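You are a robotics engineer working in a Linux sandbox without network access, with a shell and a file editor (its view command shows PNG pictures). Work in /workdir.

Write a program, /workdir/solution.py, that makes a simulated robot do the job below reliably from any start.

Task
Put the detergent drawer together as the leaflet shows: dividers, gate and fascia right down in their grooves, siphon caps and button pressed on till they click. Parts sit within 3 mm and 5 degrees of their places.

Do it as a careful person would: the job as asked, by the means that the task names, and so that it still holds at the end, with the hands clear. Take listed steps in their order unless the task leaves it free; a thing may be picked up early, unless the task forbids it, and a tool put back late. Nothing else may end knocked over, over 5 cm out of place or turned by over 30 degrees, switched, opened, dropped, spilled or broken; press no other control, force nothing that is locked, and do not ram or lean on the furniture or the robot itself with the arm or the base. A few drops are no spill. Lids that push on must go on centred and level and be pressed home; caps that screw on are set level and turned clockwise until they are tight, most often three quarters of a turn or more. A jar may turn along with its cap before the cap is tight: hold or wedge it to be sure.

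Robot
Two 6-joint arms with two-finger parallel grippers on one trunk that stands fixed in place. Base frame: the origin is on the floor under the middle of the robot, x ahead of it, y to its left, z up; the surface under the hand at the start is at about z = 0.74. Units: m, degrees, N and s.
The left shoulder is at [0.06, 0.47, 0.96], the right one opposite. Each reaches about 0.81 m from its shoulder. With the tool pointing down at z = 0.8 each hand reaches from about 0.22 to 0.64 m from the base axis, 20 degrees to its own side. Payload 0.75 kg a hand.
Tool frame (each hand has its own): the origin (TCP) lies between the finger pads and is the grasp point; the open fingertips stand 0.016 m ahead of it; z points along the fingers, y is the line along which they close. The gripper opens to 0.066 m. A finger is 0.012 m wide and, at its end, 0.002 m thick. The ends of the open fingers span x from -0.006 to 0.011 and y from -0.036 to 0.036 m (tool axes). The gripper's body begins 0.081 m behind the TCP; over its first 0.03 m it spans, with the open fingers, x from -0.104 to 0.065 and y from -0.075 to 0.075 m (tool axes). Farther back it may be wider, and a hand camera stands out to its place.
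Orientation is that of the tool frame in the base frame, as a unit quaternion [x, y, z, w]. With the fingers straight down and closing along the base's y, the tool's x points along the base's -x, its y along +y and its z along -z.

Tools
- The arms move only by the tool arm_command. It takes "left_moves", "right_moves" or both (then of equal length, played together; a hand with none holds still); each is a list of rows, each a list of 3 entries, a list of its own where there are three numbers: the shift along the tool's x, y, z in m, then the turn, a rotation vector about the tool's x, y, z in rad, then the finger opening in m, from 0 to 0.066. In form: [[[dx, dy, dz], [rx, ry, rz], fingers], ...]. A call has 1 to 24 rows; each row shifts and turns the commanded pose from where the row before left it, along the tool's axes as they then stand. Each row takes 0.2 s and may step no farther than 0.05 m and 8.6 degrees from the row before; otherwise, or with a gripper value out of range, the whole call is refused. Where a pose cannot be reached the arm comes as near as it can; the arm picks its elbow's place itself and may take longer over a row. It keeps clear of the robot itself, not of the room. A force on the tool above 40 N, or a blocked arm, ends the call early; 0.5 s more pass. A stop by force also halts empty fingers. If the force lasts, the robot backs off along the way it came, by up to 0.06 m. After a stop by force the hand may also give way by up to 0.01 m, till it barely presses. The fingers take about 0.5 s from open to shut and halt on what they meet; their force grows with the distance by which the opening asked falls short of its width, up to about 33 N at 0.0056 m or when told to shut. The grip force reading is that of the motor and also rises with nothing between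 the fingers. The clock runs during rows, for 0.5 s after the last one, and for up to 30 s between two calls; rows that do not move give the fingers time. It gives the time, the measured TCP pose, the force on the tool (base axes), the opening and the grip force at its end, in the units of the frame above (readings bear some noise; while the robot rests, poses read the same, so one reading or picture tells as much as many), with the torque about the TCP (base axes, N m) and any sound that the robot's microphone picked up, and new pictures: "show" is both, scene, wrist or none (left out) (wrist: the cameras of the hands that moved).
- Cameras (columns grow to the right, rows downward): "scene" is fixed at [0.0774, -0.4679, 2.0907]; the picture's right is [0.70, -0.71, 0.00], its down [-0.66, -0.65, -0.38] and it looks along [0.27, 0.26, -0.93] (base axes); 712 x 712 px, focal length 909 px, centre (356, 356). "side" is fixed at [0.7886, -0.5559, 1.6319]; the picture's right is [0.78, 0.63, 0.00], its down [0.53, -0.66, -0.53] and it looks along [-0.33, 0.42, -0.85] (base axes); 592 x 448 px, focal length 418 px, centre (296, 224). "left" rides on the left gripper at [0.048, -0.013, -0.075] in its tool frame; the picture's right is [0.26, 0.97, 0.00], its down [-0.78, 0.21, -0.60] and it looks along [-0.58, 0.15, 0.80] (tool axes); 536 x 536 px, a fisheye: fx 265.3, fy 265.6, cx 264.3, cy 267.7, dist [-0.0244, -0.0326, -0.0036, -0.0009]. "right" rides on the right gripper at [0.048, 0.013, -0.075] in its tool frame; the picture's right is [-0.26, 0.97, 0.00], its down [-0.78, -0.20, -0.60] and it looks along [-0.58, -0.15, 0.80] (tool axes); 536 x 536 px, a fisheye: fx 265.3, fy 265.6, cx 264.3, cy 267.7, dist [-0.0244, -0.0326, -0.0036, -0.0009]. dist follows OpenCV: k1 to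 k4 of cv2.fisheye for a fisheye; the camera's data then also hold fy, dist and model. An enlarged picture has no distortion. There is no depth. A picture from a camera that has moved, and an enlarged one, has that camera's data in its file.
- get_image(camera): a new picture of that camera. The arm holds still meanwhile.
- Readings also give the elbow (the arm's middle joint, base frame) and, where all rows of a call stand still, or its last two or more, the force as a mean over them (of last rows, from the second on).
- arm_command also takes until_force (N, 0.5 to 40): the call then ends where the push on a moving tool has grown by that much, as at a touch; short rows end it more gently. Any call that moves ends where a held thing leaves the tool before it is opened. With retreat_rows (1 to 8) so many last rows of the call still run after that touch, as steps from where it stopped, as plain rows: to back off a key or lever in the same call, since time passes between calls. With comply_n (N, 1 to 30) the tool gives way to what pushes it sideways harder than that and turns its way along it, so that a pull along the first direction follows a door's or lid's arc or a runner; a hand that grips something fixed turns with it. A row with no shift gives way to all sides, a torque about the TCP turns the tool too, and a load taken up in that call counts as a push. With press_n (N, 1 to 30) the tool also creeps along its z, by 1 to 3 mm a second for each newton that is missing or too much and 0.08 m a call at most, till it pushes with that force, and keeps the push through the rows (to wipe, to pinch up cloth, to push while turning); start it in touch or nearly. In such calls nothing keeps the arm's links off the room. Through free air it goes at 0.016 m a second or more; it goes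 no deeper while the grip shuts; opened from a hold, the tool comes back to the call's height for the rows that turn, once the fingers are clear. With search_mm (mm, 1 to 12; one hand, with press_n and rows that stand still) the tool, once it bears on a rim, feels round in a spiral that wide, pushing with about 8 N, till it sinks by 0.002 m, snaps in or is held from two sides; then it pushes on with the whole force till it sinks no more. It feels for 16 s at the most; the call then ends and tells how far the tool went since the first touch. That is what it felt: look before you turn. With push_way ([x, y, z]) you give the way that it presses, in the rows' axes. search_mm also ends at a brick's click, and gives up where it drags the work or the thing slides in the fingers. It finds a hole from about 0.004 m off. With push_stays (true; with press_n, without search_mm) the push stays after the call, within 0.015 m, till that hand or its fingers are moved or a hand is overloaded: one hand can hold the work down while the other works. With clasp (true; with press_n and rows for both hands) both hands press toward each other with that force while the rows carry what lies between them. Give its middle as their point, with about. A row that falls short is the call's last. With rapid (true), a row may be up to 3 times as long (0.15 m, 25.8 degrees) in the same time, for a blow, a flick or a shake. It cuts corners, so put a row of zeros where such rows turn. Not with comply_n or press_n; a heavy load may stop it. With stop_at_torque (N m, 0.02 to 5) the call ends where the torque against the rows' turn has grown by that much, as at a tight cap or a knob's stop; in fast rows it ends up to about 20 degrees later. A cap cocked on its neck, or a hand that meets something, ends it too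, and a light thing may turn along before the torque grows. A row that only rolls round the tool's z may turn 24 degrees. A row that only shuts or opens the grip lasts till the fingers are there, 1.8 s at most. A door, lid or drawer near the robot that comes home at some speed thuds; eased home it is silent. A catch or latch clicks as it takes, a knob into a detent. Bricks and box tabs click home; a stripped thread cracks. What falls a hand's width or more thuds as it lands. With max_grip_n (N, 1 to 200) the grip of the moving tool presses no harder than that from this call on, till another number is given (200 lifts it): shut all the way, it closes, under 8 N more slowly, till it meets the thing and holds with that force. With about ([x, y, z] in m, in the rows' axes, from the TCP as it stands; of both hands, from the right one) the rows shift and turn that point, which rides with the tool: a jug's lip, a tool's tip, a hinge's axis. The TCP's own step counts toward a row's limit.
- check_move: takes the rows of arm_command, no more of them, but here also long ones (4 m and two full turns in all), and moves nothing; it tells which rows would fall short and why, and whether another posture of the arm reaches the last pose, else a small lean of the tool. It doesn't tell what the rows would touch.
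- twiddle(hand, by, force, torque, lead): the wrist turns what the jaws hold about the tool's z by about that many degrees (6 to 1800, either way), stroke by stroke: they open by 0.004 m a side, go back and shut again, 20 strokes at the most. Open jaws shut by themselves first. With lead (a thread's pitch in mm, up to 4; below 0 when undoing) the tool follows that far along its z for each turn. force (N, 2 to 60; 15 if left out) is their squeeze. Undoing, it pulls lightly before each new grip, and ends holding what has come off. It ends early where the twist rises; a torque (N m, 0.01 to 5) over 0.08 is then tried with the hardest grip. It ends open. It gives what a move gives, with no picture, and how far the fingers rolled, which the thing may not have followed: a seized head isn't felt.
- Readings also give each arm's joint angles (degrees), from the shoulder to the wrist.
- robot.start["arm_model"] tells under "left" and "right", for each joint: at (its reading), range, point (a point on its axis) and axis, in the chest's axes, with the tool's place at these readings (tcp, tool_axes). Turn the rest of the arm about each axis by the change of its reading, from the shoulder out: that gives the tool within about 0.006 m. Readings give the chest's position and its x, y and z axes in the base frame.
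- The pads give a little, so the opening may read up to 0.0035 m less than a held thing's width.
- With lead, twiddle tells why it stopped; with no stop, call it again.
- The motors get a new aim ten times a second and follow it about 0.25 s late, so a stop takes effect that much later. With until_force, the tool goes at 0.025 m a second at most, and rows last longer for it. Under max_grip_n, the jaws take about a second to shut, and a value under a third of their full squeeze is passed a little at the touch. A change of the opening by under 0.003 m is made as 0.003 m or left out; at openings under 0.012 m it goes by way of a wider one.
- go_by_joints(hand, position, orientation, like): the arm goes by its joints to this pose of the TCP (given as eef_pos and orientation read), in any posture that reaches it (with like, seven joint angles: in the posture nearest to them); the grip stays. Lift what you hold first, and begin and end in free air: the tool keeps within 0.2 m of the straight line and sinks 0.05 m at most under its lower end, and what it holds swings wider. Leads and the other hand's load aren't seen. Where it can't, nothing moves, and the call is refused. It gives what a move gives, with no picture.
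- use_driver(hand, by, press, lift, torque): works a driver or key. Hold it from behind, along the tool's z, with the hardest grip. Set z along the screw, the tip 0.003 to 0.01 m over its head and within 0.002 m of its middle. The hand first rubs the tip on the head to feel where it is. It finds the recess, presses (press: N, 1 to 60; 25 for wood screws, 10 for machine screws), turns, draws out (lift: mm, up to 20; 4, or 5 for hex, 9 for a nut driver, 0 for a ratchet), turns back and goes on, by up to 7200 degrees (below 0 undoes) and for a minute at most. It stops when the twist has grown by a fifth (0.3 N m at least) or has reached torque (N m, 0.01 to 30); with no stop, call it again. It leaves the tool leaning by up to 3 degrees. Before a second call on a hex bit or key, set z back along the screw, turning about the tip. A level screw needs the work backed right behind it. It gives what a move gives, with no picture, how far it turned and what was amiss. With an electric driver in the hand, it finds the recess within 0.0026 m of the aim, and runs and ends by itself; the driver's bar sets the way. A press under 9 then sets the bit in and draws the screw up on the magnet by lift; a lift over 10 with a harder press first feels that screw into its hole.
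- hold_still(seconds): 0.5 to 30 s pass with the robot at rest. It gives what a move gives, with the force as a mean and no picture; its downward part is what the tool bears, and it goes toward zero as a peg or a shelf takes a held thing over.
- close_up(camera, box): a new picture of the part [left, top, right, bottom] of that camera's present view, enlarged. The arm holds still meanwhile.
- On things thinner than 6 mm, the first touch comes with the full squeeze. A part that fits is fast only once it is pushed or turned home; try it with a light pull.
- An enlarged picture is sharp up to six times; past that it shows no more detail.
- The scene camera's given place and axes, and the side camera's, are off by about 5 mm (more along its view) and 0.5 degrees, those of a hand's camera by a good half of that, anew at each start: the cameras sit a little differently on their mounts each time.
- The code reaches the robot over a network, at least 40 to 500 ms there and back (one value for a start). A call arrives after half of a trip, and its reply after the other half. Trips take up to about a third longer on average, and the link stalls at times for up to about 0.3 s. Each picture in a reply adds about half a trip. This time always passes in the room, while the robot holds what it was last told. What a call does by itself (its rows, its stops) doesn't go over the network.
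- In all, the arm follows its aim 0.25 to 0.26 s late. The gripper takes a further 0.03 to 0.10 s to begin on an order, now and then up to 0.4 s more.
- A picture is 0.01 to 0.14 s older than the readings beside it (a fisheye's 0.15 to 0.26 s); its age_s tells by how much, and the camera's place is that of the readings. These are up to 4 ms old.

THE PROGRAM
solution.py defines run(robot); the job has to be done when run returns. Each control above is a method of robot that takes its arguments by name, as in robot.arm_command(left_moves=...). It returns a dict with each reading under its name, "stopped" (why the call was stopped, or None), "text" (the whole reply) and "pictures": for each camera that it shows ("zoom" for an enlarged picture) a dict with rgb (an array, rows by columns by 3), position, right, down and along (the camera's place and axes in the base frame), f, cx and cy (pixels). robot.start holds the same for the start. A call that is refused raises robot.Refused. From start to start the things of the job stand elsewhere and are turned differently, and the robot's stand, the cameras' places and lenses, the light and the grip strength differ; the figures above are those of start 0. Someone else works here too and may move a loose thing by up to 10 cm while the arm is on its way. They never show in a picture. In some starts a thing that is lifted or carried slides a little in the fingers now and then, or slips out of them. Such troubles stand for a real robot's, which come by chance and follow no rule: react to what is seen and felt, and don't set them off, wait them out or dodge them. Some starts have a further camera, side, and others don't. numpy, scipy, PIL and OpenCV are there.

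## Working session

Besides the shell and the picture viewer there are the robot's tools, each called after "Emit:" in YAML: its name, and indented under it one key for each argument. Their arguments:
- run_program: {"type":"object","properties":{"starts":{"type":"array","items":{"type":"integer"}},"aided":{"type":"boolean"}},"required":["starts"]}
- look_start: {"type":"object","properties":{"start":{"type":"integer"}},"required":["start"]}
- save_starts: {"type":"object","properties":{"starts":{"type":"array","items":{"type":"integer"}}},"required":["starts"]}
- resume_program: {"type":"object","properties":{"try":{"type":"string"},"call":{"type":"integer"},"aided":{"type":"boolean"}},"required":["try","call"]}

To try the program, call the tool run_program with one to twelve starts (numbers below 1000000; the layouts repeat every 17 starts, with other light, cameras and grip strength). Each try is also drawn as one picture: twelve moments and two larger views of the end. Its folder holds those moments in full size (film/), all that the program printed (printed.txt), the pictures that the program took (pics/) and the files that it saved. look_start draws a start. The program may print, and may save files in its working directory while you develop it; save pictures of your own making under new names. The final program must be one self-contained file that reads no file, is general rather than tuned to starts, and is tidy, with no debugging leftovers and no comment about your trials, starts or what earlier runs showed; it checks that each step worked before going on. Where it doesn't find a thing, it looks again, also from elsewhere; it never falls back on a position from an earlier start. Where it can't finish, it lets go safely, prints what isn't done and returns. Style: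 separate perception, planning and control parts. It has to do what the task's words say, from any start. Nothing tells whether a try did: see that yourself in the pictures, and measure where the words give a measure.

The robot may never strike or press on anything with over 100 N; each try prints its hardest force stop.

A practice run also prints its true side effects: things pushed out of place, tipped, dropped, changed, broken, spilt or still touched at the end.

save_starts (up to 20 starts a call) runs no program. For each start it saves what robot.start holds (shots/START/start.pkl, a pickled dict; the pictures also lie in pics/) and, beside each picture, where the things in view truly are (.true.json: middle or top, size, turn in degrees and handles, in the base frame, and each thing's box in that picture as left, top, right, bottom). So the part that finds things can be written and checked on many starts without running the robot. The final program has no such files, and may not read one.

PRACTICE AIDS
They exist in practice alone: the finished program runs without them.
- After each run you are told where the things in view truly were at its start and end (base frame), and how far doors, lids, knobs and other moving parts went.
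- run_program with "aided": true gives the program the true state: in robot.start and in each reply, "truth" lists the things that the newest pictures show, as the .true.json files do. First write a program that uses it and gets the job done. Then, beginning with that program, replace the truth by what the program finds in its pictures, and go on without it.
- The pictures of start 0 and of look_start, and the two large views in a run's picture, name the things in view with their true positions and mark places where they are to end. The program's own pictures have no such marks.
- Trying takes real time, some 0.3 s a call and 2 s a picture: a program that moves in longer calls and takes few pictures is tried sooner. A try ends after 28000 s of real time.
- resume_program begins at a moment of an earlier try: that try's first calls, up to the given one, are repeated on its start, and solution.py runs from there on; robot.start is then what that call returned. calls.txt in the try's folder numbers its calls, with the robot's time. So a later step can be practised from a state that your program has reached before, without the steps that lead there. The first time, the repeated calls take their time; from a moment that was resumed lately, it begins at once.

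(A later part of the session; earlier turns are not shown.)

View /workdir/view/a.png

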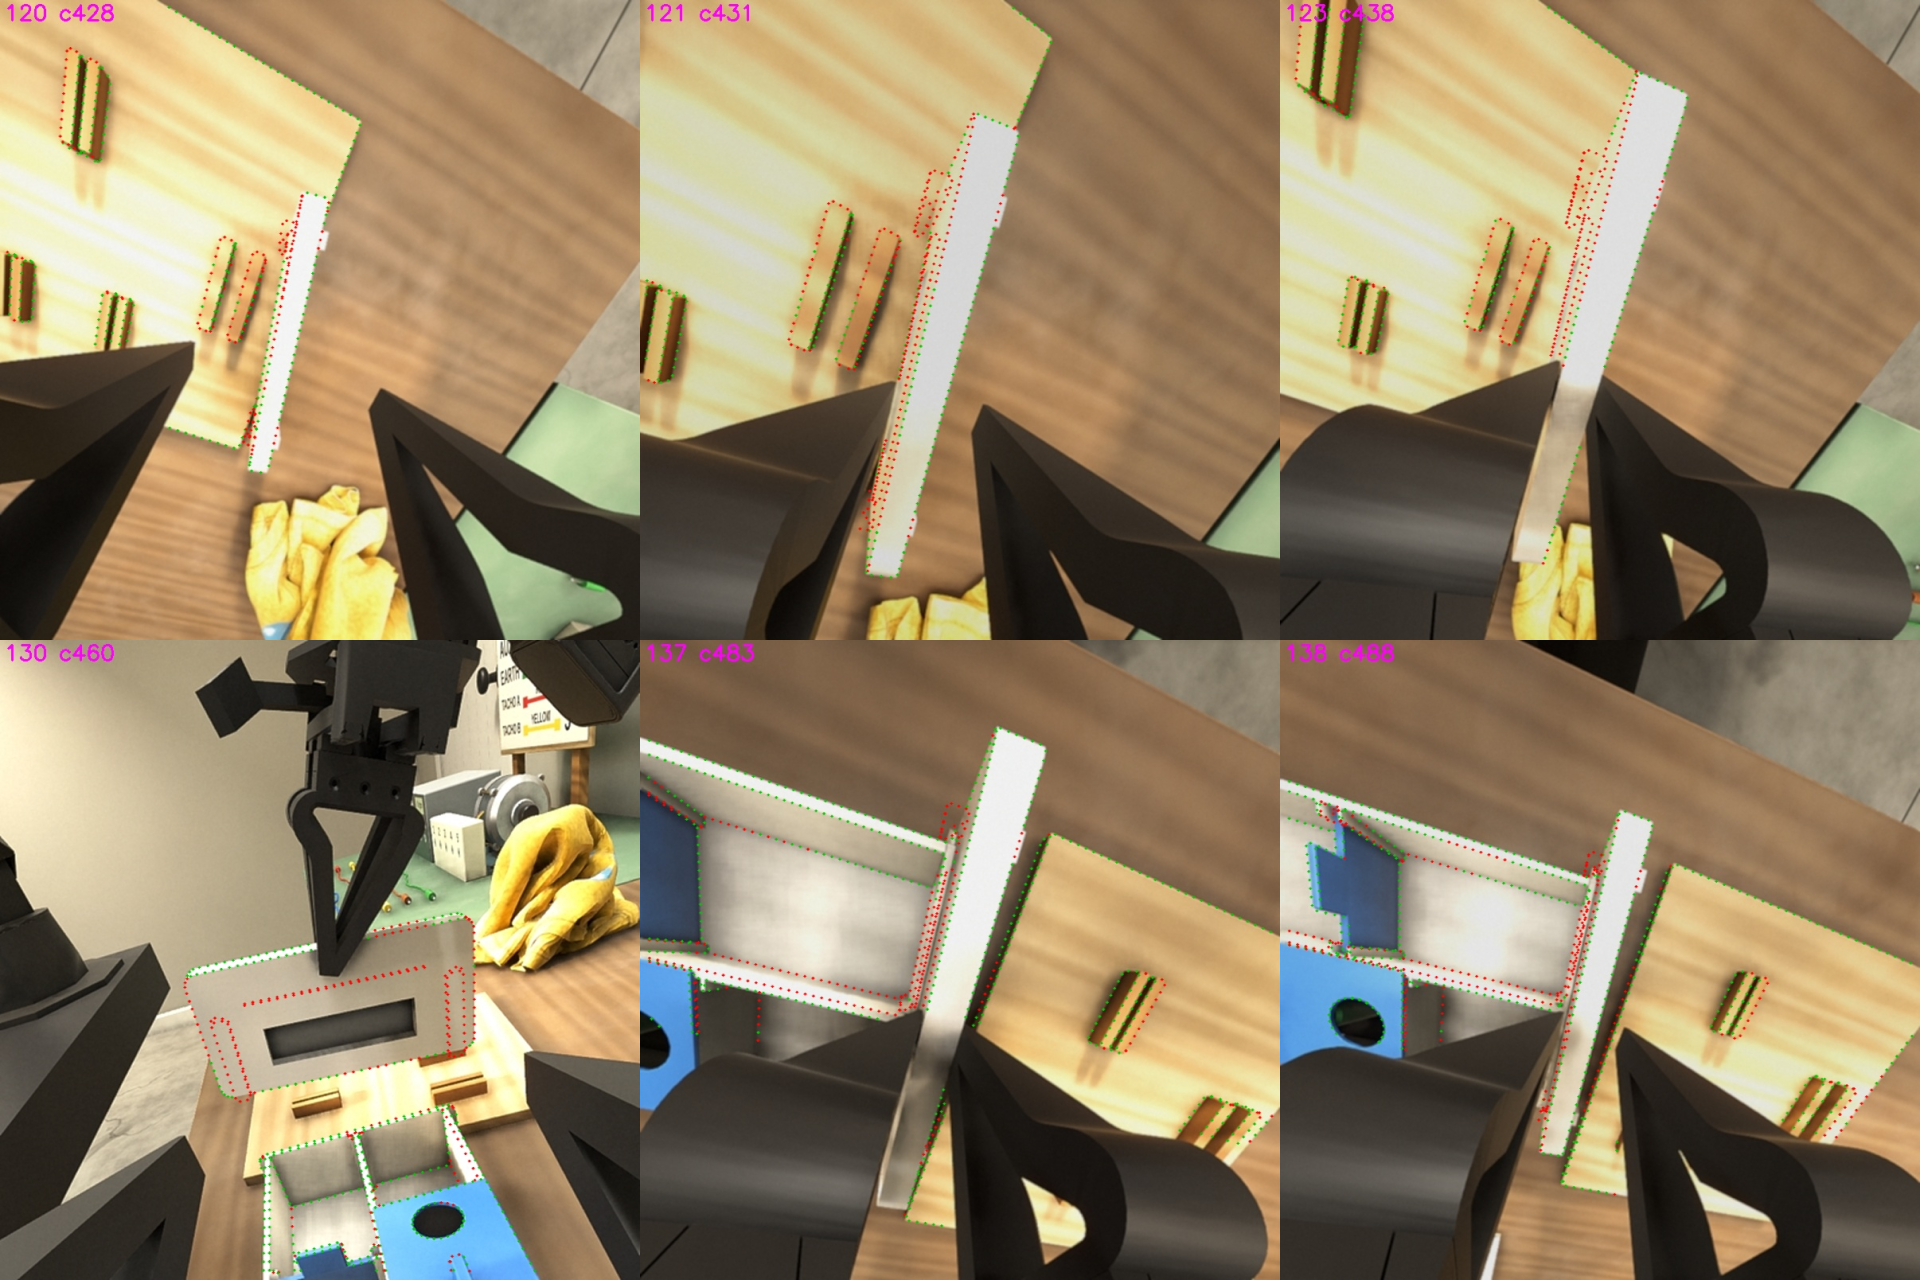

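```bash
cd /workdir && cat src/70_job.py
```

```text
# ======================================================================================
# Control: the job
# ======================================================================================

class Job:
    def __init__(self, robot):
        self.robot, self.world = robot, World(robot)
        self.arms = [Arm(robot, "left"), Arm(robot, "right")]
        self.arms[0].partner, self.arms[1].partner = self.arms[::-1]
        self.steps, self.upset = leaflet_steps(), False

    # ---- getting about ----

    def go(self, arm, goal):
        """Takes one tool to a pose, with the other one out of the way."""
        if goal is not arm.rest:
            self.park(arm.partner)
        relief, arm.bound_for = Relief(self.world.obstacles()), goal
        goal = shifted(goal, Z * np.clip(relief.rise(goal[None], arm.opening, 4)[0] + 0.006, 0, 0.1))
        arm.trim = np.zeros(6)
        arm.follow(plan_way(arm, goal, relief), exact=False)

    def park(self, arm):
        if gap(arm.tool(), arm.rest)[0] > 0.04:
            self.go(arm, arm.rest)

    def find_mount(self, arm):
        views, widths = [], []
        for opening in (0.02, 0.045):
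            arm.grip(opening)
            views.append(arm.camera.view(apply(arm.tool(), box((-0.02, 0.02), (-0.035, 0.035), (0, 0.02))), arm.width))
            widths.append(arm.width)
        arm.camera.find_mount(views, widths)

    def see(self, arm, points, thing, **options):
        """Looks, and makes sure that a thing is there."""
        clear = 0.18 if thing.name == "button" else 0.28
        views = self.world.look(arm, points, **options)
        if thing.score < clear and "sought" not in options:
            views = self.world.look(arm, points, sought=thing, **options)
        if thing.score < clear:
            raise Trouble("the %s is not where it was" % thing.name)
        return views

    def post_watcher(self, holder):
        """Brings the free hand to where it sees the held part from the side; tells whether it got there."""
        watcher, drawer = holder.partner, self.world.drawer
        way = not watcher.holds and plan_side_view(watcher, holder, Relief(self.world.obstacles()))
        if not way:
            return False
        watcher.opening = WIDEST
        try:
            watcher.follow(way)
        except Trouble:
            note("watcher stopped")  #DEV
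            self.free_hand(watcher)
            return False
        self.world.look(watcher, drawer.corners())
        return drawer.score > 0.35

    # ---- taking and letting go ----

    def inspect(self, plan):
        """Has a close look at what is to be taken."""
        arm, thing = plan.arm, plan.thing
        arm.grip(WIDEST)
        self.go(arm, shifted(thing.pose() @ plan.grip, 0.07 * Z))
        region = cube(apply(thing.pose(), plan.grip[:3, 3]), 0.07)
        if thing.name in ("cap", "button"):
            self.world.look(arm, region, sought=thing)
            region = cube(thing.middle(), 0.035)
        self.see(arm, region, thing, sought=thing, doubted=True)
        if thing.name == "cap" and thing.lies():
            self.see_ends(arm, thing)
        thing.square_up()

    def see_ends(self, arm, cap):
        """Looks at a lying cap from beyond either end till it is clear which one is open."""
        for tool in plan_end_views(arm, cap):
            if cap.certainty < 0.7:
                self.go(arm, tool)
                self.world.look(arm, cube(cap.middle(), 0.06), cap.corners(), sought=cap, doubted=True)

    def take(self, plan):
        """Shuts the fingers on a thing, unless a last look shows that it lies otherwise; tells whether it did."""
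        arm, thing, world = plan.arm, plan.thing, self.world
        note("take", thing.name, arm.side, round(plan.quality, 2), "lean", lean(thing.pose() @ plan.grip).round(), plan.grip[:3, 3] / MM, plan.width, plan.room)  #DEV

        def grip(height=0.0):
            return shifted(thing.pose() @ plan.grip, height * Z)

        def look(**options):
            self.see(arm, cube(apply(grip(), FINGERTIP), 0.035), thing, **options)

        if (np.array(gap(arm.tool(), grip(0.07))) > (0.015, 5)).any():
            self.go(arm, grip(0.07))
        arm.grip(plan.width + plan.room)
        arm.line(grip(0.028))
        expected = grip()
        look(sought=thing, doubted=thing.score < 0.45 or thing.name in ("button", "fascia"))
        if (np.array(gap(expected, grip())) > (0.02, 15)).any() or Relief(world.obstacles()).hand_rise(grip()[None], 0) > 0:
            note("lies otherwise", gap(expected, grip()))  #DEV
            arm.lift(0.045)
            return False
        clear = max(thing.corners()[:, 2].max() - apply(grip(), FINGERTIP)[2], 0.004) + 0.004
        arm.aim(grip(min(clear, 0.018)), -Z, FINGERTIP, 0.8)
        look()
        if not self.lower_fingers(arm, grip()):
            raise Trouble("the fingers do not get to the %s" % thing.name)
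        arm.grip(0)
        note("gripped", difference(arm.tool() @ pose(FINGERTIP), grip() @ pose(FINGERTIP))[:3] / MM, arm.width)  #DEV
        if not arm.has(plan.width):
            arm.grip(plan.width + plan.room)
            raise Trouble("the fingers missed the %s" % thing.name)
        thing.grip, thing.may_seat, thing.astray = plan.grip, plan.seats, False
        arm.holds, arm.held_width = thing, plan.width
        thing.as_gripped = thing.between_pads(inverse(arm.tool()) @ thing.pose())
        thing.attach(arm.frame, thing.as_gripped)
        return True

    @staticmethod
    def lower_fingers(arm, goal):
        """Brings the open fingers down to a pose, or onto the floor just above it; tells whether they got there."""
        trim, height, short = arm.trim, 0.0, 0.0
        for tries in range(8):
            miss = arm.aim(shifted(goal, height * Z), -Z, FINGERTIP, 0.6)
            if np.abs(miss @ goal[:3, :3]).max() < (1.1 + tries / 6) * MM or norm(miss) > 0.005 and norm(arm.force()) > 18:
                break
            if short > 0.0015 and -miss[2] > 0.75 * short:
                arm.trim, height, short = trim, height - miss[2], 0.0
                note("floor", height / MM)  #DEV
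                if height > 0.0045:
                    return False
            else:
                short = -miss[2]
        return norm(miss) < 0.004

    def pick_up(self, plan):
        arm, thing = plan.arm, plan.thing
        if not self.take(plan):
            return False
        arm.lift(0.04, 0.04)
        self.world.look(arm, cube(thing.middle(), 0.06), thing.corners(), sought=thing, aloft=True)
        if not arm.has(plan.width):
            raise Trouble("the %s slipped from the fingers" % thing.name)
        return True

    def let_go(self, arm, parent=None):
        """Opens the fingers and lifts them off; what they held is then fixed to the parent frame."""
        thing = arm.holds
        T = thing.pose() if parent is None else inverse(parent.world()) @ thing.pose()
        thing.attach(parent, T)
        thing.grip, arm.holds = None, None
        arm.grip(arm.held_width + ROOM_TO_LEAVE)
        arm.lift(0.035)

    # ---- the three kinds of move ----

    def slide(self, plan):
        """Slides the drawer along the table."""
        arm, drawer = plan.arm, plan.thing
        note("slide to", plan.goal[:2, 3], heading(plan.goal[:3, 0]), len(plan.way))  #DEV
        if not self.take(plan):
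            return
        start = drawer.pose()
        tools = [shifted(T, 0.0015 * Z) @ inverse(drawer.frame.T) for T in [start] + plan.way[1:]]
        arm.follow([arm.calibration.joints_for(between(a, b, share)) for a, b in zip(tools, tools[1:]) for share in (1 / 3, 2 / 3, 1)])
        self.let_go(arm)
        drawer.frame.T = flat_pose(*drawer.pose()[:2, 3], TABLE, heading(drawer.pose()[:3, 0]))
        arm.grip(WIDEST)
        self.see(arm, drawer.corners(), drawer, sought=drawer)
        note("slid to", drawer.pose()[:2, 3], heading(drawer.pose()[:3, 0]))  #DEV

    def set_down(self, plan):
        """Puts the held part on the table, to take it anew."""
        arm, thing, world = plan.arm, plan.thing, self.world
        note("set down at", plan.goal[:3, 3], plan.goal[2, :3])  #DEV

        def tool(height):
            return shifted(plan.goal, height * Z) @ inverse(thing.frame.T)

        self.go(arm, tool(0.03))
        world.look(arm, cube(thing.middle() - 0.03 * Z, 0.1), thing.corners(), sought=thing, aloft=True)
        arm.aim(tool(0.006), -Z, FINGERTIP, 0.9)
        arm.aim(tool(-0.001), -Z, FINGERTIP, 0.0, back=0.009)
        self.let_go(arm)
        thing.frame.T = come_to_rest(thing.kind, turned(thing.pose(), level(thing.pose()), thing.middle()), slabs(world.things))
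        arm.grip(WIDEST)
        self.see(arm, cube(thing.middle(), 0.1), thing, sought=thing, doubted=True)
        thing.square_up()

    def insert(self, step, plan):
        """Starts the held part in its guide, slides it down as far as the fingers have room, and lets go."""
        arm, thing, drawer = plan.arm, plan.thing, self.world.drawer
        entry = Entry(step, plan, drawer)

        def look(**options):
            views = self.see(arm, entry.region(), drawer, detail=entry.detail(), **options)
            if watched and entry.depth() < 0.01:
                self.world.watch(arm.partner, thing, views[-1])
            note("rel", (entry.feet_from(entry.goal) - step.entry * Z).ravel() / MM, round(entry.off_line(), 1))  #DEV
            if not arm.has(arm.held_width):
                raise Trouble("the %s slipped from the fingers" % thing.name)

        step.goal = entry.goal
        for each in self.arms:
            each.heard_click = False
        self.go(arm, entry.tool_aloft())
        checkpoint(self, "hover", plan=plan)  #DEV
        watched = False
        for attempt in range(8):
            if attempt < 2 and step.tries and not watched:
                watched = self.post_watcher(arm)
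            step.tries += 1
            look(sought=drawer, aloft=not watched)
            thing.may_seat &= gap(thing.frame.T, thing.as_gripped)[1] < 25
            if not thing.may_seat:
                raise Trouble("the %s is not the right way round in the fingers" % thing.name)
            note("try", step.tries, entry.approach.low / MM, watched)  #DEV
            self.line_up(arm, entry, look)
            if self.enter(arm, entry, look) and self.descend(arm, entry, look):
                break
            arm.lift(max(entry.depth(), 0) + 0.02, 0.03)
            entry.vary()
            arm.line(entry.tool_aloft(), exact=False)
        else:
            thing.may_seat = not step.clicks
            raise Trouble("the %s does not enter its guide" % step.name)
        self.let_go(arm, drawer.frame)
        thing.frame.T, thing.seated, step.thing = step.goal, True, thing
        self.park(arm.partner)
        checkpoint(self, "released", plan=plan)  #DEV

    @staticmethod
    def line_up(arm, entry, look):
        """Comes at the guide anew till the part stands just before it, and in line with it."""
        pivot = apply(entry.thing.frame.T, entry.feet.mean(0))
        arm.aim(entry.tool_before(0.009), entry.way(), pivot, 0.9)
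        look()
        for tries in range(14):
            arm.aim(entry.tool_before(0.003 / -entry.approach.way[2]), entry.way(), pivot, 0.45)
            if entry.off_line() < 1 + tries / 14:
                look()
                if entry.off_line() < 1.15 + tries / 14:
                    return

    @staticmethod
    def enter(arm, entry, look):
        """Goes on into the mouth of the guide; tells whether the part is in it."""
        arm.advance(entry.way() * (entry.feet_from(entry.mouth)[0, 2] + entry.approach.depth) / -entry.approach.way[2])
        look(sought=entry.drawer)
        for least in (-0.001, 0.0025, 0.0035):
            if entry.depth() < 0.0015 and entry.depths().max() > least and not entry.tips_over():
                arm.advance(-0.003 * Z)
                look()
        return entry.depth() > 0.0015 and entry.in_guide() and not entry.hangs()

    def descend(self, arm, entry, look):
        """Slides the part down as far as the fingers have room; tells whether it may be let go."""
        step, around = entry.step, Relief(self.world.obstacles())
        rise = max(around.rise(entry.tool_for(entry.goal)[None], arm.held_width + room, 2)[0] for room in (0, ROOM_TO_LEAVE))
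        rise = np.clip(rise, step.rests_at + 0.0005, step.release)
        note("down", rise)  #DEV
        if step.clicks:
            arm.advance(Z * min(rise + entry.depth() - step.entry, 0))
            look()  #DEV
            return True
        arm.line(entry.tool_for(shifted(entry.goal, rise * Z)), 0.02)
        look(sought=entry.drawer)
        return entry.depth() > min(0.012, 0.3 * step.entry) and entry.in_guide()

    # ---- making sure ----

    def off_seat(self, arm, thing, seat):
        """Looks at a part in the drawer; tells how far it is from its seat: sideways and at its highest corner."""
        drawer, thing.frame.T = self.world.drawer, seat
        self.see(arm, cube(thing.middle(), 0.06), drawer, sought=drawer, checked=thing)
        moves = apply(thing.frame.T, thing.kind.corners) - apply(seat, thing.kind.corners)
        note("off seat", thing.name, round(thing.score, 2), moves.mean(0) / MM, moves[:, 2].max() / MM)  #DEV
        return norm(moves.mean(0)[:2]), moves[:, 2].max()

    def clicked(self):
        return any(arm.heard_click for arm in self.arms)

    def press(self, step):
        """Pushes a part down with the shut fingertips, harder till it is home; tells the arm, and whether it is."""
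        world, thing = self.world, step.thing

        def top():
            return apply(thing.pose(), thing.kind.top)

        def over(height):
            return shifted(tool, top() + height * Z - apply(tool, FINGERTIP))

        arm, tool = plan_press(self.arms, thing, Relief(world.obstacles()))
        self.go(arm, over(0.035))
        arm.grip(0)
        self.off_seat(arm, thing, step.goal)
        arm.aim(over(0.012), -Z, FINGERTIP, 0.8)
        self.see(arm, cube(top(), 0.05), world.drawer)
        for tries in range(6):
            arm.aim(over(0.004), -Z, FINGERTIP, 0.6)
            if norm((apply(arm.tool(), FINGERTIP) - top())[:2]) < (1.3 + tries / 3) * MM:
                break
        before = apply(arm.tool(), FINGERTIP)  #DEV
        for force in (9, 16, 23, 30) if step.clicks else (6, 12, 18):
            arm.press(force, 2)
            proud = (apply(arm.tool(), FINGERTIP) - apply(world.drawer.pose() @ step.goal, thing.kind.top))[2]
            note("pressed", force, lean(tool).round(), (apply(arm.tool(), FINGERTIP) - before) / MM, arm.force(), "proud", round(proud / MM, 1))  #DEV
            home = self.clicked() if step.clicks else proud < 0.004
            if home:
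                break
        arm.advance(0.05 * Z, 0.05)
        arm.anchor()
        arm.line(over(0.035), exact=False)
        return arm, home

    def secure(self, arm, step):
        """Checks the part that was put in, and presses it home if it needs that.

        Seen from above, a plate's height is known only roughly; in doubt it is pressed and felt.
        """
        felt_home = False
        for tries in range(3):
            if tries or not arm:
                arm, felt_home = self.press(step)
            aside, above = self.off_seat(arm, step.thing, step.goal)
            looks_home = step.thing.score > 0.2 and aside < 0.002 and above < max(0.002, 0.16 * step.entry * felt_home)
            if self.clicked() if step.clicks else looks_home:
                step.thing.frame.T, step.done = step.goal, True
                return
        raise Trouble("the %s is not right down" % step.name)

    def look_in_seat(self, step):
        """A part that was lost over its guide may have dropped into it."""
        world, thing = self.world, Thing(step.name, step.goal)
        thing.attach(world.drawer.frame, step.goal)
        thing.seated = True
        others = [t for t in world.things if t.seated or t.name != step.name or norm(t.middle() - thing.middle()) > 0.03]
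        arm, tool = plan_press(self.arms, thing, Relief(world.obstacles()))
        arm.grip(WIDEST)
        self.go(arm, shifted(tool, 0.04 * Z))
        before, world.things = world.things, others + [thing]
        try:
            if self.off_seat(arm, thing, step.goal)[0] < 0.002 and thing.score > 0.35:
                step.thing = thing
        finally:
            if not step.thing:
                world.things = before
        step.goal = step.thing and step.goal

    # ---- the whole ----

    def do(self, step):
        """Gets a step's part into the drawer, sliding that or setting the part down on the way if need be."""
        done = []
        while len(done) < 10:
            what, plan = plan_next(self.world, self.arms, self.steps, step, done)
            done.append(what)
            if what == "slide":
                self.inspect(plan)
                self.slide(plan)
                continue
            if not plan.arm.holds:
                self.inspect(plan)
                aim = step if what == "seat" else None
                plan = plan_again(self.world, plan, aim)
                plan = plan and self.pick_up(plan) and plan_again(self.world, plan, aim)
            if plan and what != "seat":
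                self.set_down(plan)
            elif plan:
                self.insert(step, plan)
                self.secure(plan.arm, step)
                checkpoint(self, "done " + step.name)  #DEV
                return
        raise Trouble("the %s does not get to its place" % step.name)

    def make_sure_of(self, name):
        """Sees to it that a loose part of this name is known; looks again, more closely and from elsewhere."""
        world, parts = self.world, [step.name for step in self.steps]

        if not world.loose(name):
            self.start_afresh(zoom=5)
        for arm, tool in plan_search(world, self.arms) if not world.loose(name) else ():
            arm.grip(WIDEST)
            self.go(arm, tool)
            world.search_from(arm, parts)
            if world.loose(name):
                break
        if not world.loose(name):
            raise Trouble("the %s is nowhere to be seen" % name)

    def prepare(self):
        for arm in self.arms:
            arm.anchor()
            self.find_mount(arm)
            self.park(arm)
        self.world.survey([step.name for step in self.steps])

    def free_hand(self, arm):
        """After a mishap: lifts a hand clear; it keeps a part that it still holds."""
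        if not arm.anchored:
            arm.anchor()
        thing = arm.holds
        if thing and (thing.name == "drawer" or not arm.has(arm.held_width)):
            self.let_go(arm)
        elif not thing and arm.width > arm.opening + 0.0007:
            arm.grip(arm.width + ROOM_TO_LEAVE)
        if apply(arm.tool(), FINGERTIP)[2] < TABLE + 0.12:
            arm.lift(0.06, 0.04)
        self.park(arm)

    def start_afresh(self, zoom=3):
        for arm in sorted(self.arms, key=lambda arm: -arm.tool()[2, 3]):
            self.free_hand(arm)
        self.world.survey([step.name for step in self.steps], zoom)

    def put_away(self):
        """Sets down whatever part is in a hand."""
        for arm in self.arms:
            if arm.holds:
                plan = plan_putting_away(self.world, arm)
                self.set_down(plan)

    def persist(self, action, tries):
        """Tries an action till it goes through, starting afresh after each mishap; tells whether it did."""
        for attempt in range(tries):
            try:
                if self.upset:
                    self.start_afresh(zoom=3 + attempt // 2 % 2)
                self.upset = False
                action()
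                return True
            except Exception as trouble:
                if not isinstance(trouble, Trouble): note(__import__("traceback").format_exc())  #DEV
                note("TROUBLE", trouble)  #DEV
                print(trouble)
                self.upset = True
                for arm in self.arms:
                    arm.snags += [arm.bound_for] * (arm.bound_for is not arm.rest)
                    arm.bound_for = arm.rest
                checkpoint(self, "trouble")  #DEV
        return False

    def carry_out(self, step):
        if step.goal is not None and not step.thing and not any(arm.holds for arm in self.arms):
            self.look_in_seat(step)
        if step.thing:
            plan = step.name == "fascia" and plan_freeing(self.world, self.arms, step)
            if plan:
                self.inspect(plan)
                self.slide(plan)
            self.secure(None, step)
        else:
            self.make_sure_of(step.name)
            self.do(step)

    def run(self):
        self.persist(self.prepare, 3)
        checkpoint(self, "surveyed")  #DEV
        self.carry_on()

    def carry_on(self):
        for step in self.steps:
            if not step.done and not self.persist(lambda: self.carry_out(step), 9):
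                break
        self.persist(self.put_away, 3)
        self.persist(self.start_afresh, 2)
        missing = [step.name for step in self.steps if not step.done]
        print("Not done: " + ", ".join(missing) if missing else "The drawer is put together.")
```

```bash
cd /workdir && cat src/05_dev.py; cat src/40_cameras.py; grep -n "def plan_end_views" -A32 src/5*.py; grep -n "def plan_side_view" -A40 src/5*.py; grep -n "def sight_quality" -A22 src/5*.py; grep -n "fascia" runs/053_start138/notes.txt | head -4;  grep -n "fascia" runs/053_start140/notes.txt | head -4
```

```text
import pickle as _pickle, time as _time  #DEV
np.set_printoptions(precision=2, suppress=True, linewidth=200)  #DEV
_dev = dict(n=0, calls=0, f=None, on=False, t=0)  #DEV
def note(*words):  #DEV
    if _dev['on']:  #DEV
        _dev['f'] = _dev['f'] or open('notes.txt', 'w')  #DEV
        print('[%d %ds]' % (_dev['calls'], _dev['t']), *words, file=_dev['f'], flush=True)  #DEV
def show(views, outcome, arm, seen):  #DEV
    if not _dev['on']: return  #DEV
    _dev['n'] += 1  #DEV
    for view, tag in zip(views, ('', 'd', 'e')):  #DEV
        k = 1.5 if view.size[0] < 800 else 1  #DEV
        im = cv2.resize(np.clip(view.rgb[:, :, ::-1], 0, 255).astype(np.uint8), None, fx=k, fy=k, interpolation=cv2.INTER_CUBIC)  #DEV
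        for g in outcome.groups:  #DEV
            for p, q in zip(view.project(apply(g.body.frame.world(), g.points)), g.support(1.2 * g.pitch)) if g.view is view else ():  #DEV
                cv2.circle(im, tuple(int(v) for v in ((p + 0.5) * k - 0.5) * 16), 18, (0, 200, 0) if q > 0.4 else (0, 0, 255), -1, cv2.LINE_AA, 4)  #DEV
        cv2.putText(im, '%d c%d' % (_dev['n'], _dev['calls']), (5, 25), 0, 0.9, (255, 0, 255), 2)  #DEV
        cv2.imwrite('look%03d%s.jpg' % (_dev['n'], tag), im)  #DEV
    _pickle.dump(dict(call=_dev['calls'], things=[(t.name, t.pose(), t.held, t.seated) for t in seen], camera=view.frame.world(), tool=arm and arm.tool(), width=arm and arm.width, f=view.f, centre=view.centre), open('look%03d.pkl' % _dev['n'], 'wb'))  #DEV
    note('look', _dev['n'], arm and difference(arm.frame.expected, arm.frame.T) / MM_DEG, ' '.join('%s:%.2f' % (t.name[:5], t.score) for t in seen if outcome.amount(t) > 8))  #DEV
class Log:  #DEV
    def __init__(s, robot):  #DEV
        s.r = robot; s.start = robot.start; s.Refused = robot.Refused; s.f = open('log.pkl', 'wb'); _dev['on'] = True  #DEV
        s.dump('start', {}, robot.start)  #DEV
    def dump(s, name, kw, r):  #DEV
        d = dict(r); d['pictures'] = {k: {a: b for a, b in v.items() if a != 'rgb'} for k, v in r.get('pictures', {}).items()}  #DEV
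        _pickle.dump((name, kw, d, _time.time()), s.f); s.f.flush(); _dev['t'] = r.get('time', _dev['t'])  #DEV
    def __getattr__(s, name):  #DEV
        def f(**kw):  #DEV
            r = getattr(s.r, name)(**kw); _dev['calls'] += 1; s.dump(name, kw, r)  #DEV
            return r  #DEV
        return f  #DEV
def checkpoint(job, label='', **extra):  #DEV
    if not _dev['on']: return  #DEV
    class P(_pickle.Pickler):  #DEV
        def persistent_id(s, o):  #DEV
            if isinstance(o, Log): return ('robot', 0)  #DEV
            if isinstance(o, type) and globals().get(o.__name__) is o and o.__module__ == Log.__module__: return ('class', o.__name__)  #DEV
            if isinstance(o, Kind): return ('kind', [k for k, v in KINDS.items() if v is o][0])  #DEV
            if isinstance(o, list):  #DEV
                for k, v in KINDS.items():  #DEV
                    if v.solids is o: return ('solids', k)  #DEV
    with open('state%03d.pkl' % _dev['calls'], 'wb') as f: P(f, 2).dump((job, extra, _dev['calls'], _dev['n']))  #DEV
    note('checkpoint', label)  #DEV
def restore(robot, path):  #DEV
    class U(_pickle.Unpickler):  #DEV
        def persistent_load(s, p):  #DEV
            return robot if p[0] == 'robot' else globals().get(p[1], Job) if p[0] == 'class' else KINDS[p[1]] if p[0] == 'kind' else KINDS[p[1]].solids  #DEV
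    job, extra, _dev['calls'], _dev['n'] = U(open(path, 'rb')).load()  #DEV
    return job, extra  #DEV
# ======================================================================================
# Perception: cameras
# ======================================================================================

def camera_pose(picture):
    u, _, vt = np.linalg.svd(np.c_[picture["right"], picture["down"], picture["along"]])
    return pose(picture["position"], u @ vt)


class FixedCamera:
    """A camera in the room; stitches enlarged pictures into one sharp view of a region."""

    def __init__(self, robot, name):
        self.robot, self.name = robot, name
        self.frame = Frame(camera_pose(robot.start["pictures"][name]), spread=(4, 4, 9, 0.4, 0.4, 0.1))

    def view(self, region, zoom=3):
        """A view of the convex region spanned by these points."""
        picture = self.robot.get_image(camera=self.name)["pictures"][self.name]
        whole = View(picture, self.frame)
        wanted = np.zeros(whole.rgb.shape[:2], np.uint8)
        cv2.fillConvexPoly(wanted, cv2.convexHull(np.round(whole.project(region)).astype(np.int32)), 1)
        canvas = cv2.resize(whole.rgb, None, fx=zoom, fy=zoom, interpolation=cv2.INTER_CUBIC).astype(np.float32)
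        sharp = dict(f=picture["f"] * zoom, cx=picture["cx"] * zoom, cy=picture["cy"] * zoom)
        width, height = whole.size // zoom + 2
        rows = np.flatnonzero(wanted.any(1))
        for top in self._starts(rows, height, whole.size[1]):
            columns = np.flatnonzero(wanted[top:top + height].any(0))
            for left in self._starts(columns, width, whole.size[0]):
                part = [int(v) for v in (left, top, left + width, top + height)]
                self._paste(canvas, sharp, self.robot.close_up(camera=self.name, box=part)["pictures"]["zoom"])
        return View(dict(sharp, rgb=canvas), self.frame)

    @staticmethod
    def _starts(indices, size, limit):
        if not len(indices):
            return []
        count = (indices[-1] - indices[0]) // size + 1
        first = (indices[0] + indices[-1] + 1 - count * size) // 2
        return np.clip(first + size * np.arange(count), 0, limit - size)

    @staticmethod
    def _paste(canvas, camera, tile):
        """Lays a tile on the canvas; a tile that is exposed for longer only adds its fine detail."""
        scale = camera["f"] / tile["f"]
        corner = np.array([camera["cx"], camera["cy"]]) - scale * np.array([tile["cx"], tile["cy"]])
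        low = np.maximum(np.ceil(corner), 0).astype(int)
        high = np.minimum(corner + scale * np.array(tile["rgb"].shape[1::-1]), canvas.shape[1::-1]).astype(int)
        warp = np.c_[np.eye(2) * scale, corner - low + (scale - 1) / 2]
        patch = cv2.warpAffine(tile["rgb"].astype(np.float32), warp, tuple(int(v) for v in high - low),
                               flags=cv2.INTER_CUBIC, borderMode=cv2.BORDER_REPLICATE)
        old = canvas[low[1]:high[1], low[0]:high[0]]
        patch = np.maximum(patch, 0) + 1
        gain = np.median((old[::5, ::5] + 1) / patch[::5, ::5], axis=(0, 1))
        if gain.mean() < 1:
            gain = cv2.GaussianBlur(old + 1, (0, 0), 3) / cv2.GaussianBlur(patch, (0, 0), 3)
        old[:] = patch * gain


class HandCamera:
    """The fisheye on a gripper; it is used through its enlarged, undistorted pictures."""

    FIELD = 190

    def __init__(self, robot, side, tool_frame, reading):
        self.robot, self.side = robot, side
        self.lens = robot.start["pictures"][side]
        self.nominal = inverse(reading) @ camera_pose(self.lens)
        self.frame = Frame(self.nominal, tool_frame, spread=(3, 3, 3, 0.35, 0.35, 0.35))

    def _fisheye(self, points):
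        local = apply(inverse(self.frame.world()), points)
        angle = np.minimum(np.arctan2(norm(local[:, :2], axis=1), local[:, 2]), 1.2)[:, None]
        radius = angle * (1 + (self.lens["dist"] * angle ** np.array([2, 4, 6, 8])).sum(1, keepdims=True))
        return unit(local[:, :2]) * radius * self.lens["f"]

    def view(self, points, width):
        """A view that takes in these points as far as it can."""
        pixels = np.clip(self._fisheye(points), -270, 270)
        half = np.clip(np.ptp(pixels, axis=0).max() / 2 + 30, 50, self.FIELD)
        middle = (pixels.min(0) + pixels.max(0)) / 2
        while norm(np.abs(middle) + half) > self.FIELD * np.sqrt(2) + 1:
            middle, half = middle * 0.97, max(half * 0.99, 50)
        middle = middle + (self.lens["cx"], self.lens["cy"])
        part = [int(v) for v in np.clip(np.r_[middle - half, middle + half], 0, 535)]
        picture = self.robot.close_up(camera=self.side, box=part)["pictures"]["zoom"]
        view = View(picture, self.frame)
        view.blockers = [Body(finger_shapes(width), self.frame.parent)]
        return view

    def find_mount(self, views, widths):
        """Places the camera on the tool by the outlines of the fingers in these views."""
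        tool, groups = self.frame.parent, []
        for reach in (0.009, 0.005, 0.002, 0.001):
            groups = []
            for view, width in zip(views, widths):
                view.blockers = []
                fingers = Body(solids("finger", *(finger_corners(side, width / 2 / MM) for side in (-1, 1))), tool)
                for edges in lay_out([view], [fingers], [], 6, reach):
                    edges.weight = edges.weight * edges.outline * (edges.points[:, 2] > -0.02)
                    groups.append(edges)
            settle(groups, [self.frame], (0.5, 0.5, 0.4, 0.3, 0.2, 0.15))
        score = sum((g.weight * g.support(1.5)).sum() for g in groups) / sum(g.weight.sum() for g in groups)
        note("mount", self.side, round(score, 2), difference(self.nominal, self.frame.T) / MM_DEG)  #DEV
        if score < 0.4:
            self.frame.T = self.nominal
        return score >= 0.4
src/55_stations.py:334:def plan_end_views(arm, cap):
src/55_stations.py-335-    """Tool poses, the best first, from which the hand's camera faces an end of a lying cap."""
src/55_stations.py-336-    axis, start = cap.pose()[:3, 2], arm.tool()
src/55_stations.py-337-    eye = arm.camera.frame.world()[:3, 3] - cap.middle()
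src/55_stations.py-338-    offers = []
src/55_stations.py-339-    for offset in (0.08, -0.08, 0.11, -0.11, 0.14, -0.14):
src/55_stations.py-340-        shift = (offset * unit(axis * (1, 1, 0)) - eye) * (1, 1, 0)
src/55_stations.py-341-        sight = eye + shift - np.sign(offset) * 0.02 * axis
src/55_stations.py-342-        facing, ahead = np.sign(offset) * unit(sight) @ axis, -unit(sight) @ arm.camera.frame.world()[:3, 2]
src/55_stations.py-343-        tool = shifted(start, shift)
src/55_stations.py-344-        quality = min(facing, 0.55) + 0.3 * min(ahead, 0.8) - norm(shift) / 3 + 0.04 * reach_quality(arm, tool[None])[0]
src/55_stations.py-345-        if facing > 0.4 and quality > -np.inf:
src/55_stations.py-346-            offers.append((quality, tool))
src/55_stations.py-347-    return [tool for _, tool in sorted(offers, key=lambda offer: -offer[0])]
src/55_stations.py-348-
src/55_stations.py-349-
src/55_stations.py-350-def apart(tools, other):
src/55_stations.py-351-    """For each tool pose, how far its hand stays from the other arm."""
src/55_stations.py-352-    elbow, wrist = other.kinematics.links(other.q)[1][2:4]
src/55_stations.py-353-    points = np.vstack([apply(other.tool(), HAND_POINTS[::3]), np.linspace(elbow, wrist, 12)])
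src/55_stations.py-354-    return cKDTree(points).query(placed(tools, HAND_CORNERS))[0].min(-1)
src/55_stations.py-355-
src/55_stations.py-356-
src/55_stations.py-357-def plan_side_view(watcher, holder, relief):
src/55_stations.py-358-    """A way for the free hand to where its camera sees the part in the other one from the side; or None."""
src/55_stations.py-359-    def axes(ahead, up):
src/55_stations.py-360-        return np.c_[unit(np.cross(np.cross(ahead, up), ahead)), unit(np.cross(ahead, up)), ahead]
src/55_stations.py-361-
src/55_stations.py-362-    thing, hand = holder.holds, Body(hand_shapes(holder.width), holder.frame)
src/55_stations.py-363-    camera, points = watcher.camera.nominal, apply(thing.pose(), thing.kind.skin[:40])
src/55_stations.py-364-    gaze = axes(unit(unit(FINGERTIP - camera[:3, 3]) + 0.6 * Z), X)
src/55_stations.py-365-    offers = []
src/55_stations.py-366-    for yaw, dip, distance in itertools.product(range(0, 360, 15), (20, 28, 36, 44), (0.2, 0.25, 0.3, 0.36)):
src/55_stations.py:357:def plan_side_view(watcher, holder, relief):
src/55_stations.py-358-    """A way for the free hand to where its camera sees the part in the other one from the side; or None."""
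src/55_stations.py-359-    def axes(ahead, up):
src/55_stations.py-360-        return np.c_[unit(np.cross(np.cross(ahead, up), ahead)), unit(np.cross(ahead, up)), ahead]
src/55_stations.py-361-
src/55_stations.py-362-    thing, hand = holder.holds, Body(hand_shapes(holder.width), holder.frame)
src/55_stations.py-363-    camera, points = watcher.camera.nominal, apply(thing.pose(), thing.kind.skin[:40])
src/55_stations.py-364-    gaze = axes(unit(unit(FINGERTIP - camera[:3, 3]) + 0.6 * Z), X)
src/55_stations.py-365-    offers = []
src/55_stations.py-366-    for yaw, dip, distance in itertools.product(range(0, 360, 15), (20, 28, 36, 44), (0.2, 0.25, 0.3, 0.36)):
src/55_stations.py-367-        sight = rot(Z, yaw) @ rot(Y, dip) @ X
src/55_stations.py-368-        eye = thing.middle() - distance * sight
src/55_stations.py-369-        turns = np.array([rot(sight, roll) @ axes(sight, Z) @ gaze.T for roll in (0, -30, 30, -60, 60)])
src/55_stations.py-370-        tools = np.array([pose(eye - R @ camera[:3, 3], R) for R in turns])
src/55_stations.py-371-        quality = reach_quality(watcher, tools) + (lean(tools) / 52) ** 2 - np.array([0, 0.05, 0.05, 0.2, 0.2])
src/55_stations.py-372-        if quality.max() > -np.inf:
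src/55_stations.py-373-            hidden = cast([hand, *relief.bodies], eye, unit(points - eye))[0] < norm(points - eye, axis=1)
src/55_stations.py-374-            quality += 3 * abs(sight @ holder.tool()[:3, 1]) - dip / 30 - 6 * distance - 6 * hidden.mean()
src/55_stations.py-375-            offers += [offer for offer in zip(quality, tools) if offer[0] > -np.inf]
src/55_stations.py-376-    for _, tool in sorted(offers, key=lambda offer: -offer[0]):
src/55_stations.py-377-        if relief.rise(tool[None], WIDEST, 14)[0] < -0.02 and apart(tool[None], holder)[0] > 0.12:
src/55_stations.py-378-            way = plan_way(watcher, tool, relief)
src/55_stations.py-379-            if watcher.can_follow(way) and apart(np.array([watcher.calibration.true_pose(q) for q in way]), holder).min() > 0.1:
src/55_stations.py-380-                return way
src/55_stations.py-381-    return None
src/55_stations.py-382-
src/55_stations.py-383-
src/55_stations.py-384-def plan_search(world, arms):
src/55_stations.py-385-    """Arms and tool poses from which a hand's camera looks down on the boards and on the table between them."""
src/55_stations.py-386-    spots = [board.middle() for board in world.boards]
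src/55_stations.py-387-    spots += [np.array([x, y, TABLE]) for x in (0.3, 0.5) for y in (-0.4, -0.2, 0, 0.2, 0.4)]
src/55_stations.py-388-    turns = np.array([pose(rotation=rot(Z, yaw) @ DOWN @ rot(Y, tilt)) for yaw in range(0, 360, 30) for tilt in (0, 15)])
src/55_stations.py-389-    for spot in spots:
src/55_stations.py-390-        offers = []
src/55_stations.py-391-        for arm in arms:
src/55_stations.py-392-            tools = turns.copy()
src/55_stations.py-393-            tools[:, :3, 3] = spot - turns[:, :3, :3] @ apply(arm.camera.nominal, (0, -0.05, 0.25))
src/55_stations.py-394-            offers += [(quality, arm, tool) for quality, tool in zip(reach_quality(arm, tools), tools)
src/55_stations.py-395-                       if quality > -np.inf and not arm.holds]
src/55_stations.py-396-        if offers:
src/55_stations.py-397-            yield max(offers, key=lambda offer: offer[0])[1:]
src/50_planning.py:122:def sight_quality(arm, name, grips):
src/50_planning.py-123-    """How well the hand's camera sees the foot of a thing held so.
src/50_planning.py-124-
src/50_planning.py-125-    The fascia hides its channels from the front, and the button its stem from above.
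src/50_planning.py-126-    """
src/50_planning.py-127-    kind = KINDS[name]
src/50_planning.py-128-    foot = kind.corners[kind.corners[:, 2] < kind.corners[:, 2].min() + 0.007]
src/50_planning.py-129-    points = (foot - grips.poses[:, None, :3, 3]) @ grips.poses[:, :3, :3]
src/50_planning.py-130-    eye, axis = arm.camera.nominal[:3, 3], arm.camera.nominal[:3, 2]
src/50_planning.py-131-    rays = unit(points - eye)
src/50_planning.py-132-    ahead = np.cross(rays, FINGERTIP + 0.005 * X - eye)[..., 1] < 0
src/50_planning.py-133-    angle = np.where(ahead, np.degrees(np.arccos(rays @ axis)), 90).min(1)
src/50_planning.py-134-    seen_from = placed(grips.poses, eye[None])[:, 0]
src/50_planning.py-135-    hidden = {"fascia": 6 * (seen_from[:, 0] < -0.006), "button": 1.5 * ramp(unit(seen_from)[:, 2], 0.8, 0.92)}
src/50_planning.py-136-    return np.where(grips.seats, -4 * ramp(angle, 35, 60) - hidden.get(name, 0), -np.inf)
src/50_planning.py-137-
src/50_planning.py-138-
src/50_planning.py-139-class Choice:
src/50_planning.py-140-    """The grips with which an arm can take a thing, or the one with which it holds it."""
src/50_planning.py-141-
src/50_planning.py-142-    def __init__(self, arm, thing, grips, quality):
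src/50_planning.py-143-        self.arm, self.thing, self.grips, self.quality = arm, thing, grips, quality
src/50_planning.py-144-
17:[20 18s] find fascia 0.47 [0.51 0.27 0.79] [-0.  0.  1.]
21:[20 18s] survey [('drawer', np.float64(0.72)), ('siphon board', np.float64(0.67)), ('divider board', np.float64(0.51)), ('leaflet', np.float64(0.71)), ('cover', np.float64(0.76)), ('gate', np.float64(0.6)), ('cap', np.float64(0.74)), ('cap', np.float64(0.78)), ('button', np.float64(0.58)), ('long divider', np.float64(0.58)), ('fascia', np.float64(0.47)), ('short divider', np.float64(0.61)), ('short divider', np.float64(0.59))]
406:[415 867s] next fascia None -inf best -1.6
420:[435 919s] next fascia -2.4 -2.4 best -1.6
15:[19 19s] find fascia 0.42 [0.45 0.33 0.78] [ 0. -0.  1.]
16:[19 19s] strays fascia [-2.46 -3.38 -3.66 -3.93 -4.13 -4.31 -4.42 -4.55 -4.64 -4.74]
17:[19 19s] find fascia 0.0 [-0.    0.    0.04] [0. 0. 1.]
22:[19 19s] survey [('drawer', np.float64(0.6)), ('siphon board', np.float64(0.59)), ('divider board', np.float64(0.52)), ('leaflet', np.float64(0.19)), ('cover', np.float64(0.84)), ('gate', np.float64(0.46)), ('cap', np.float64(0.77)), ('cap', np.float64(0.77)), ('button', np.float64(0.63)), ('long divider', np.float64(0.76)), ('fascia', np.float64(0.42)), ('short divider', np.float64(0.43)), ('short divider', np.float64(0.31))]
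```

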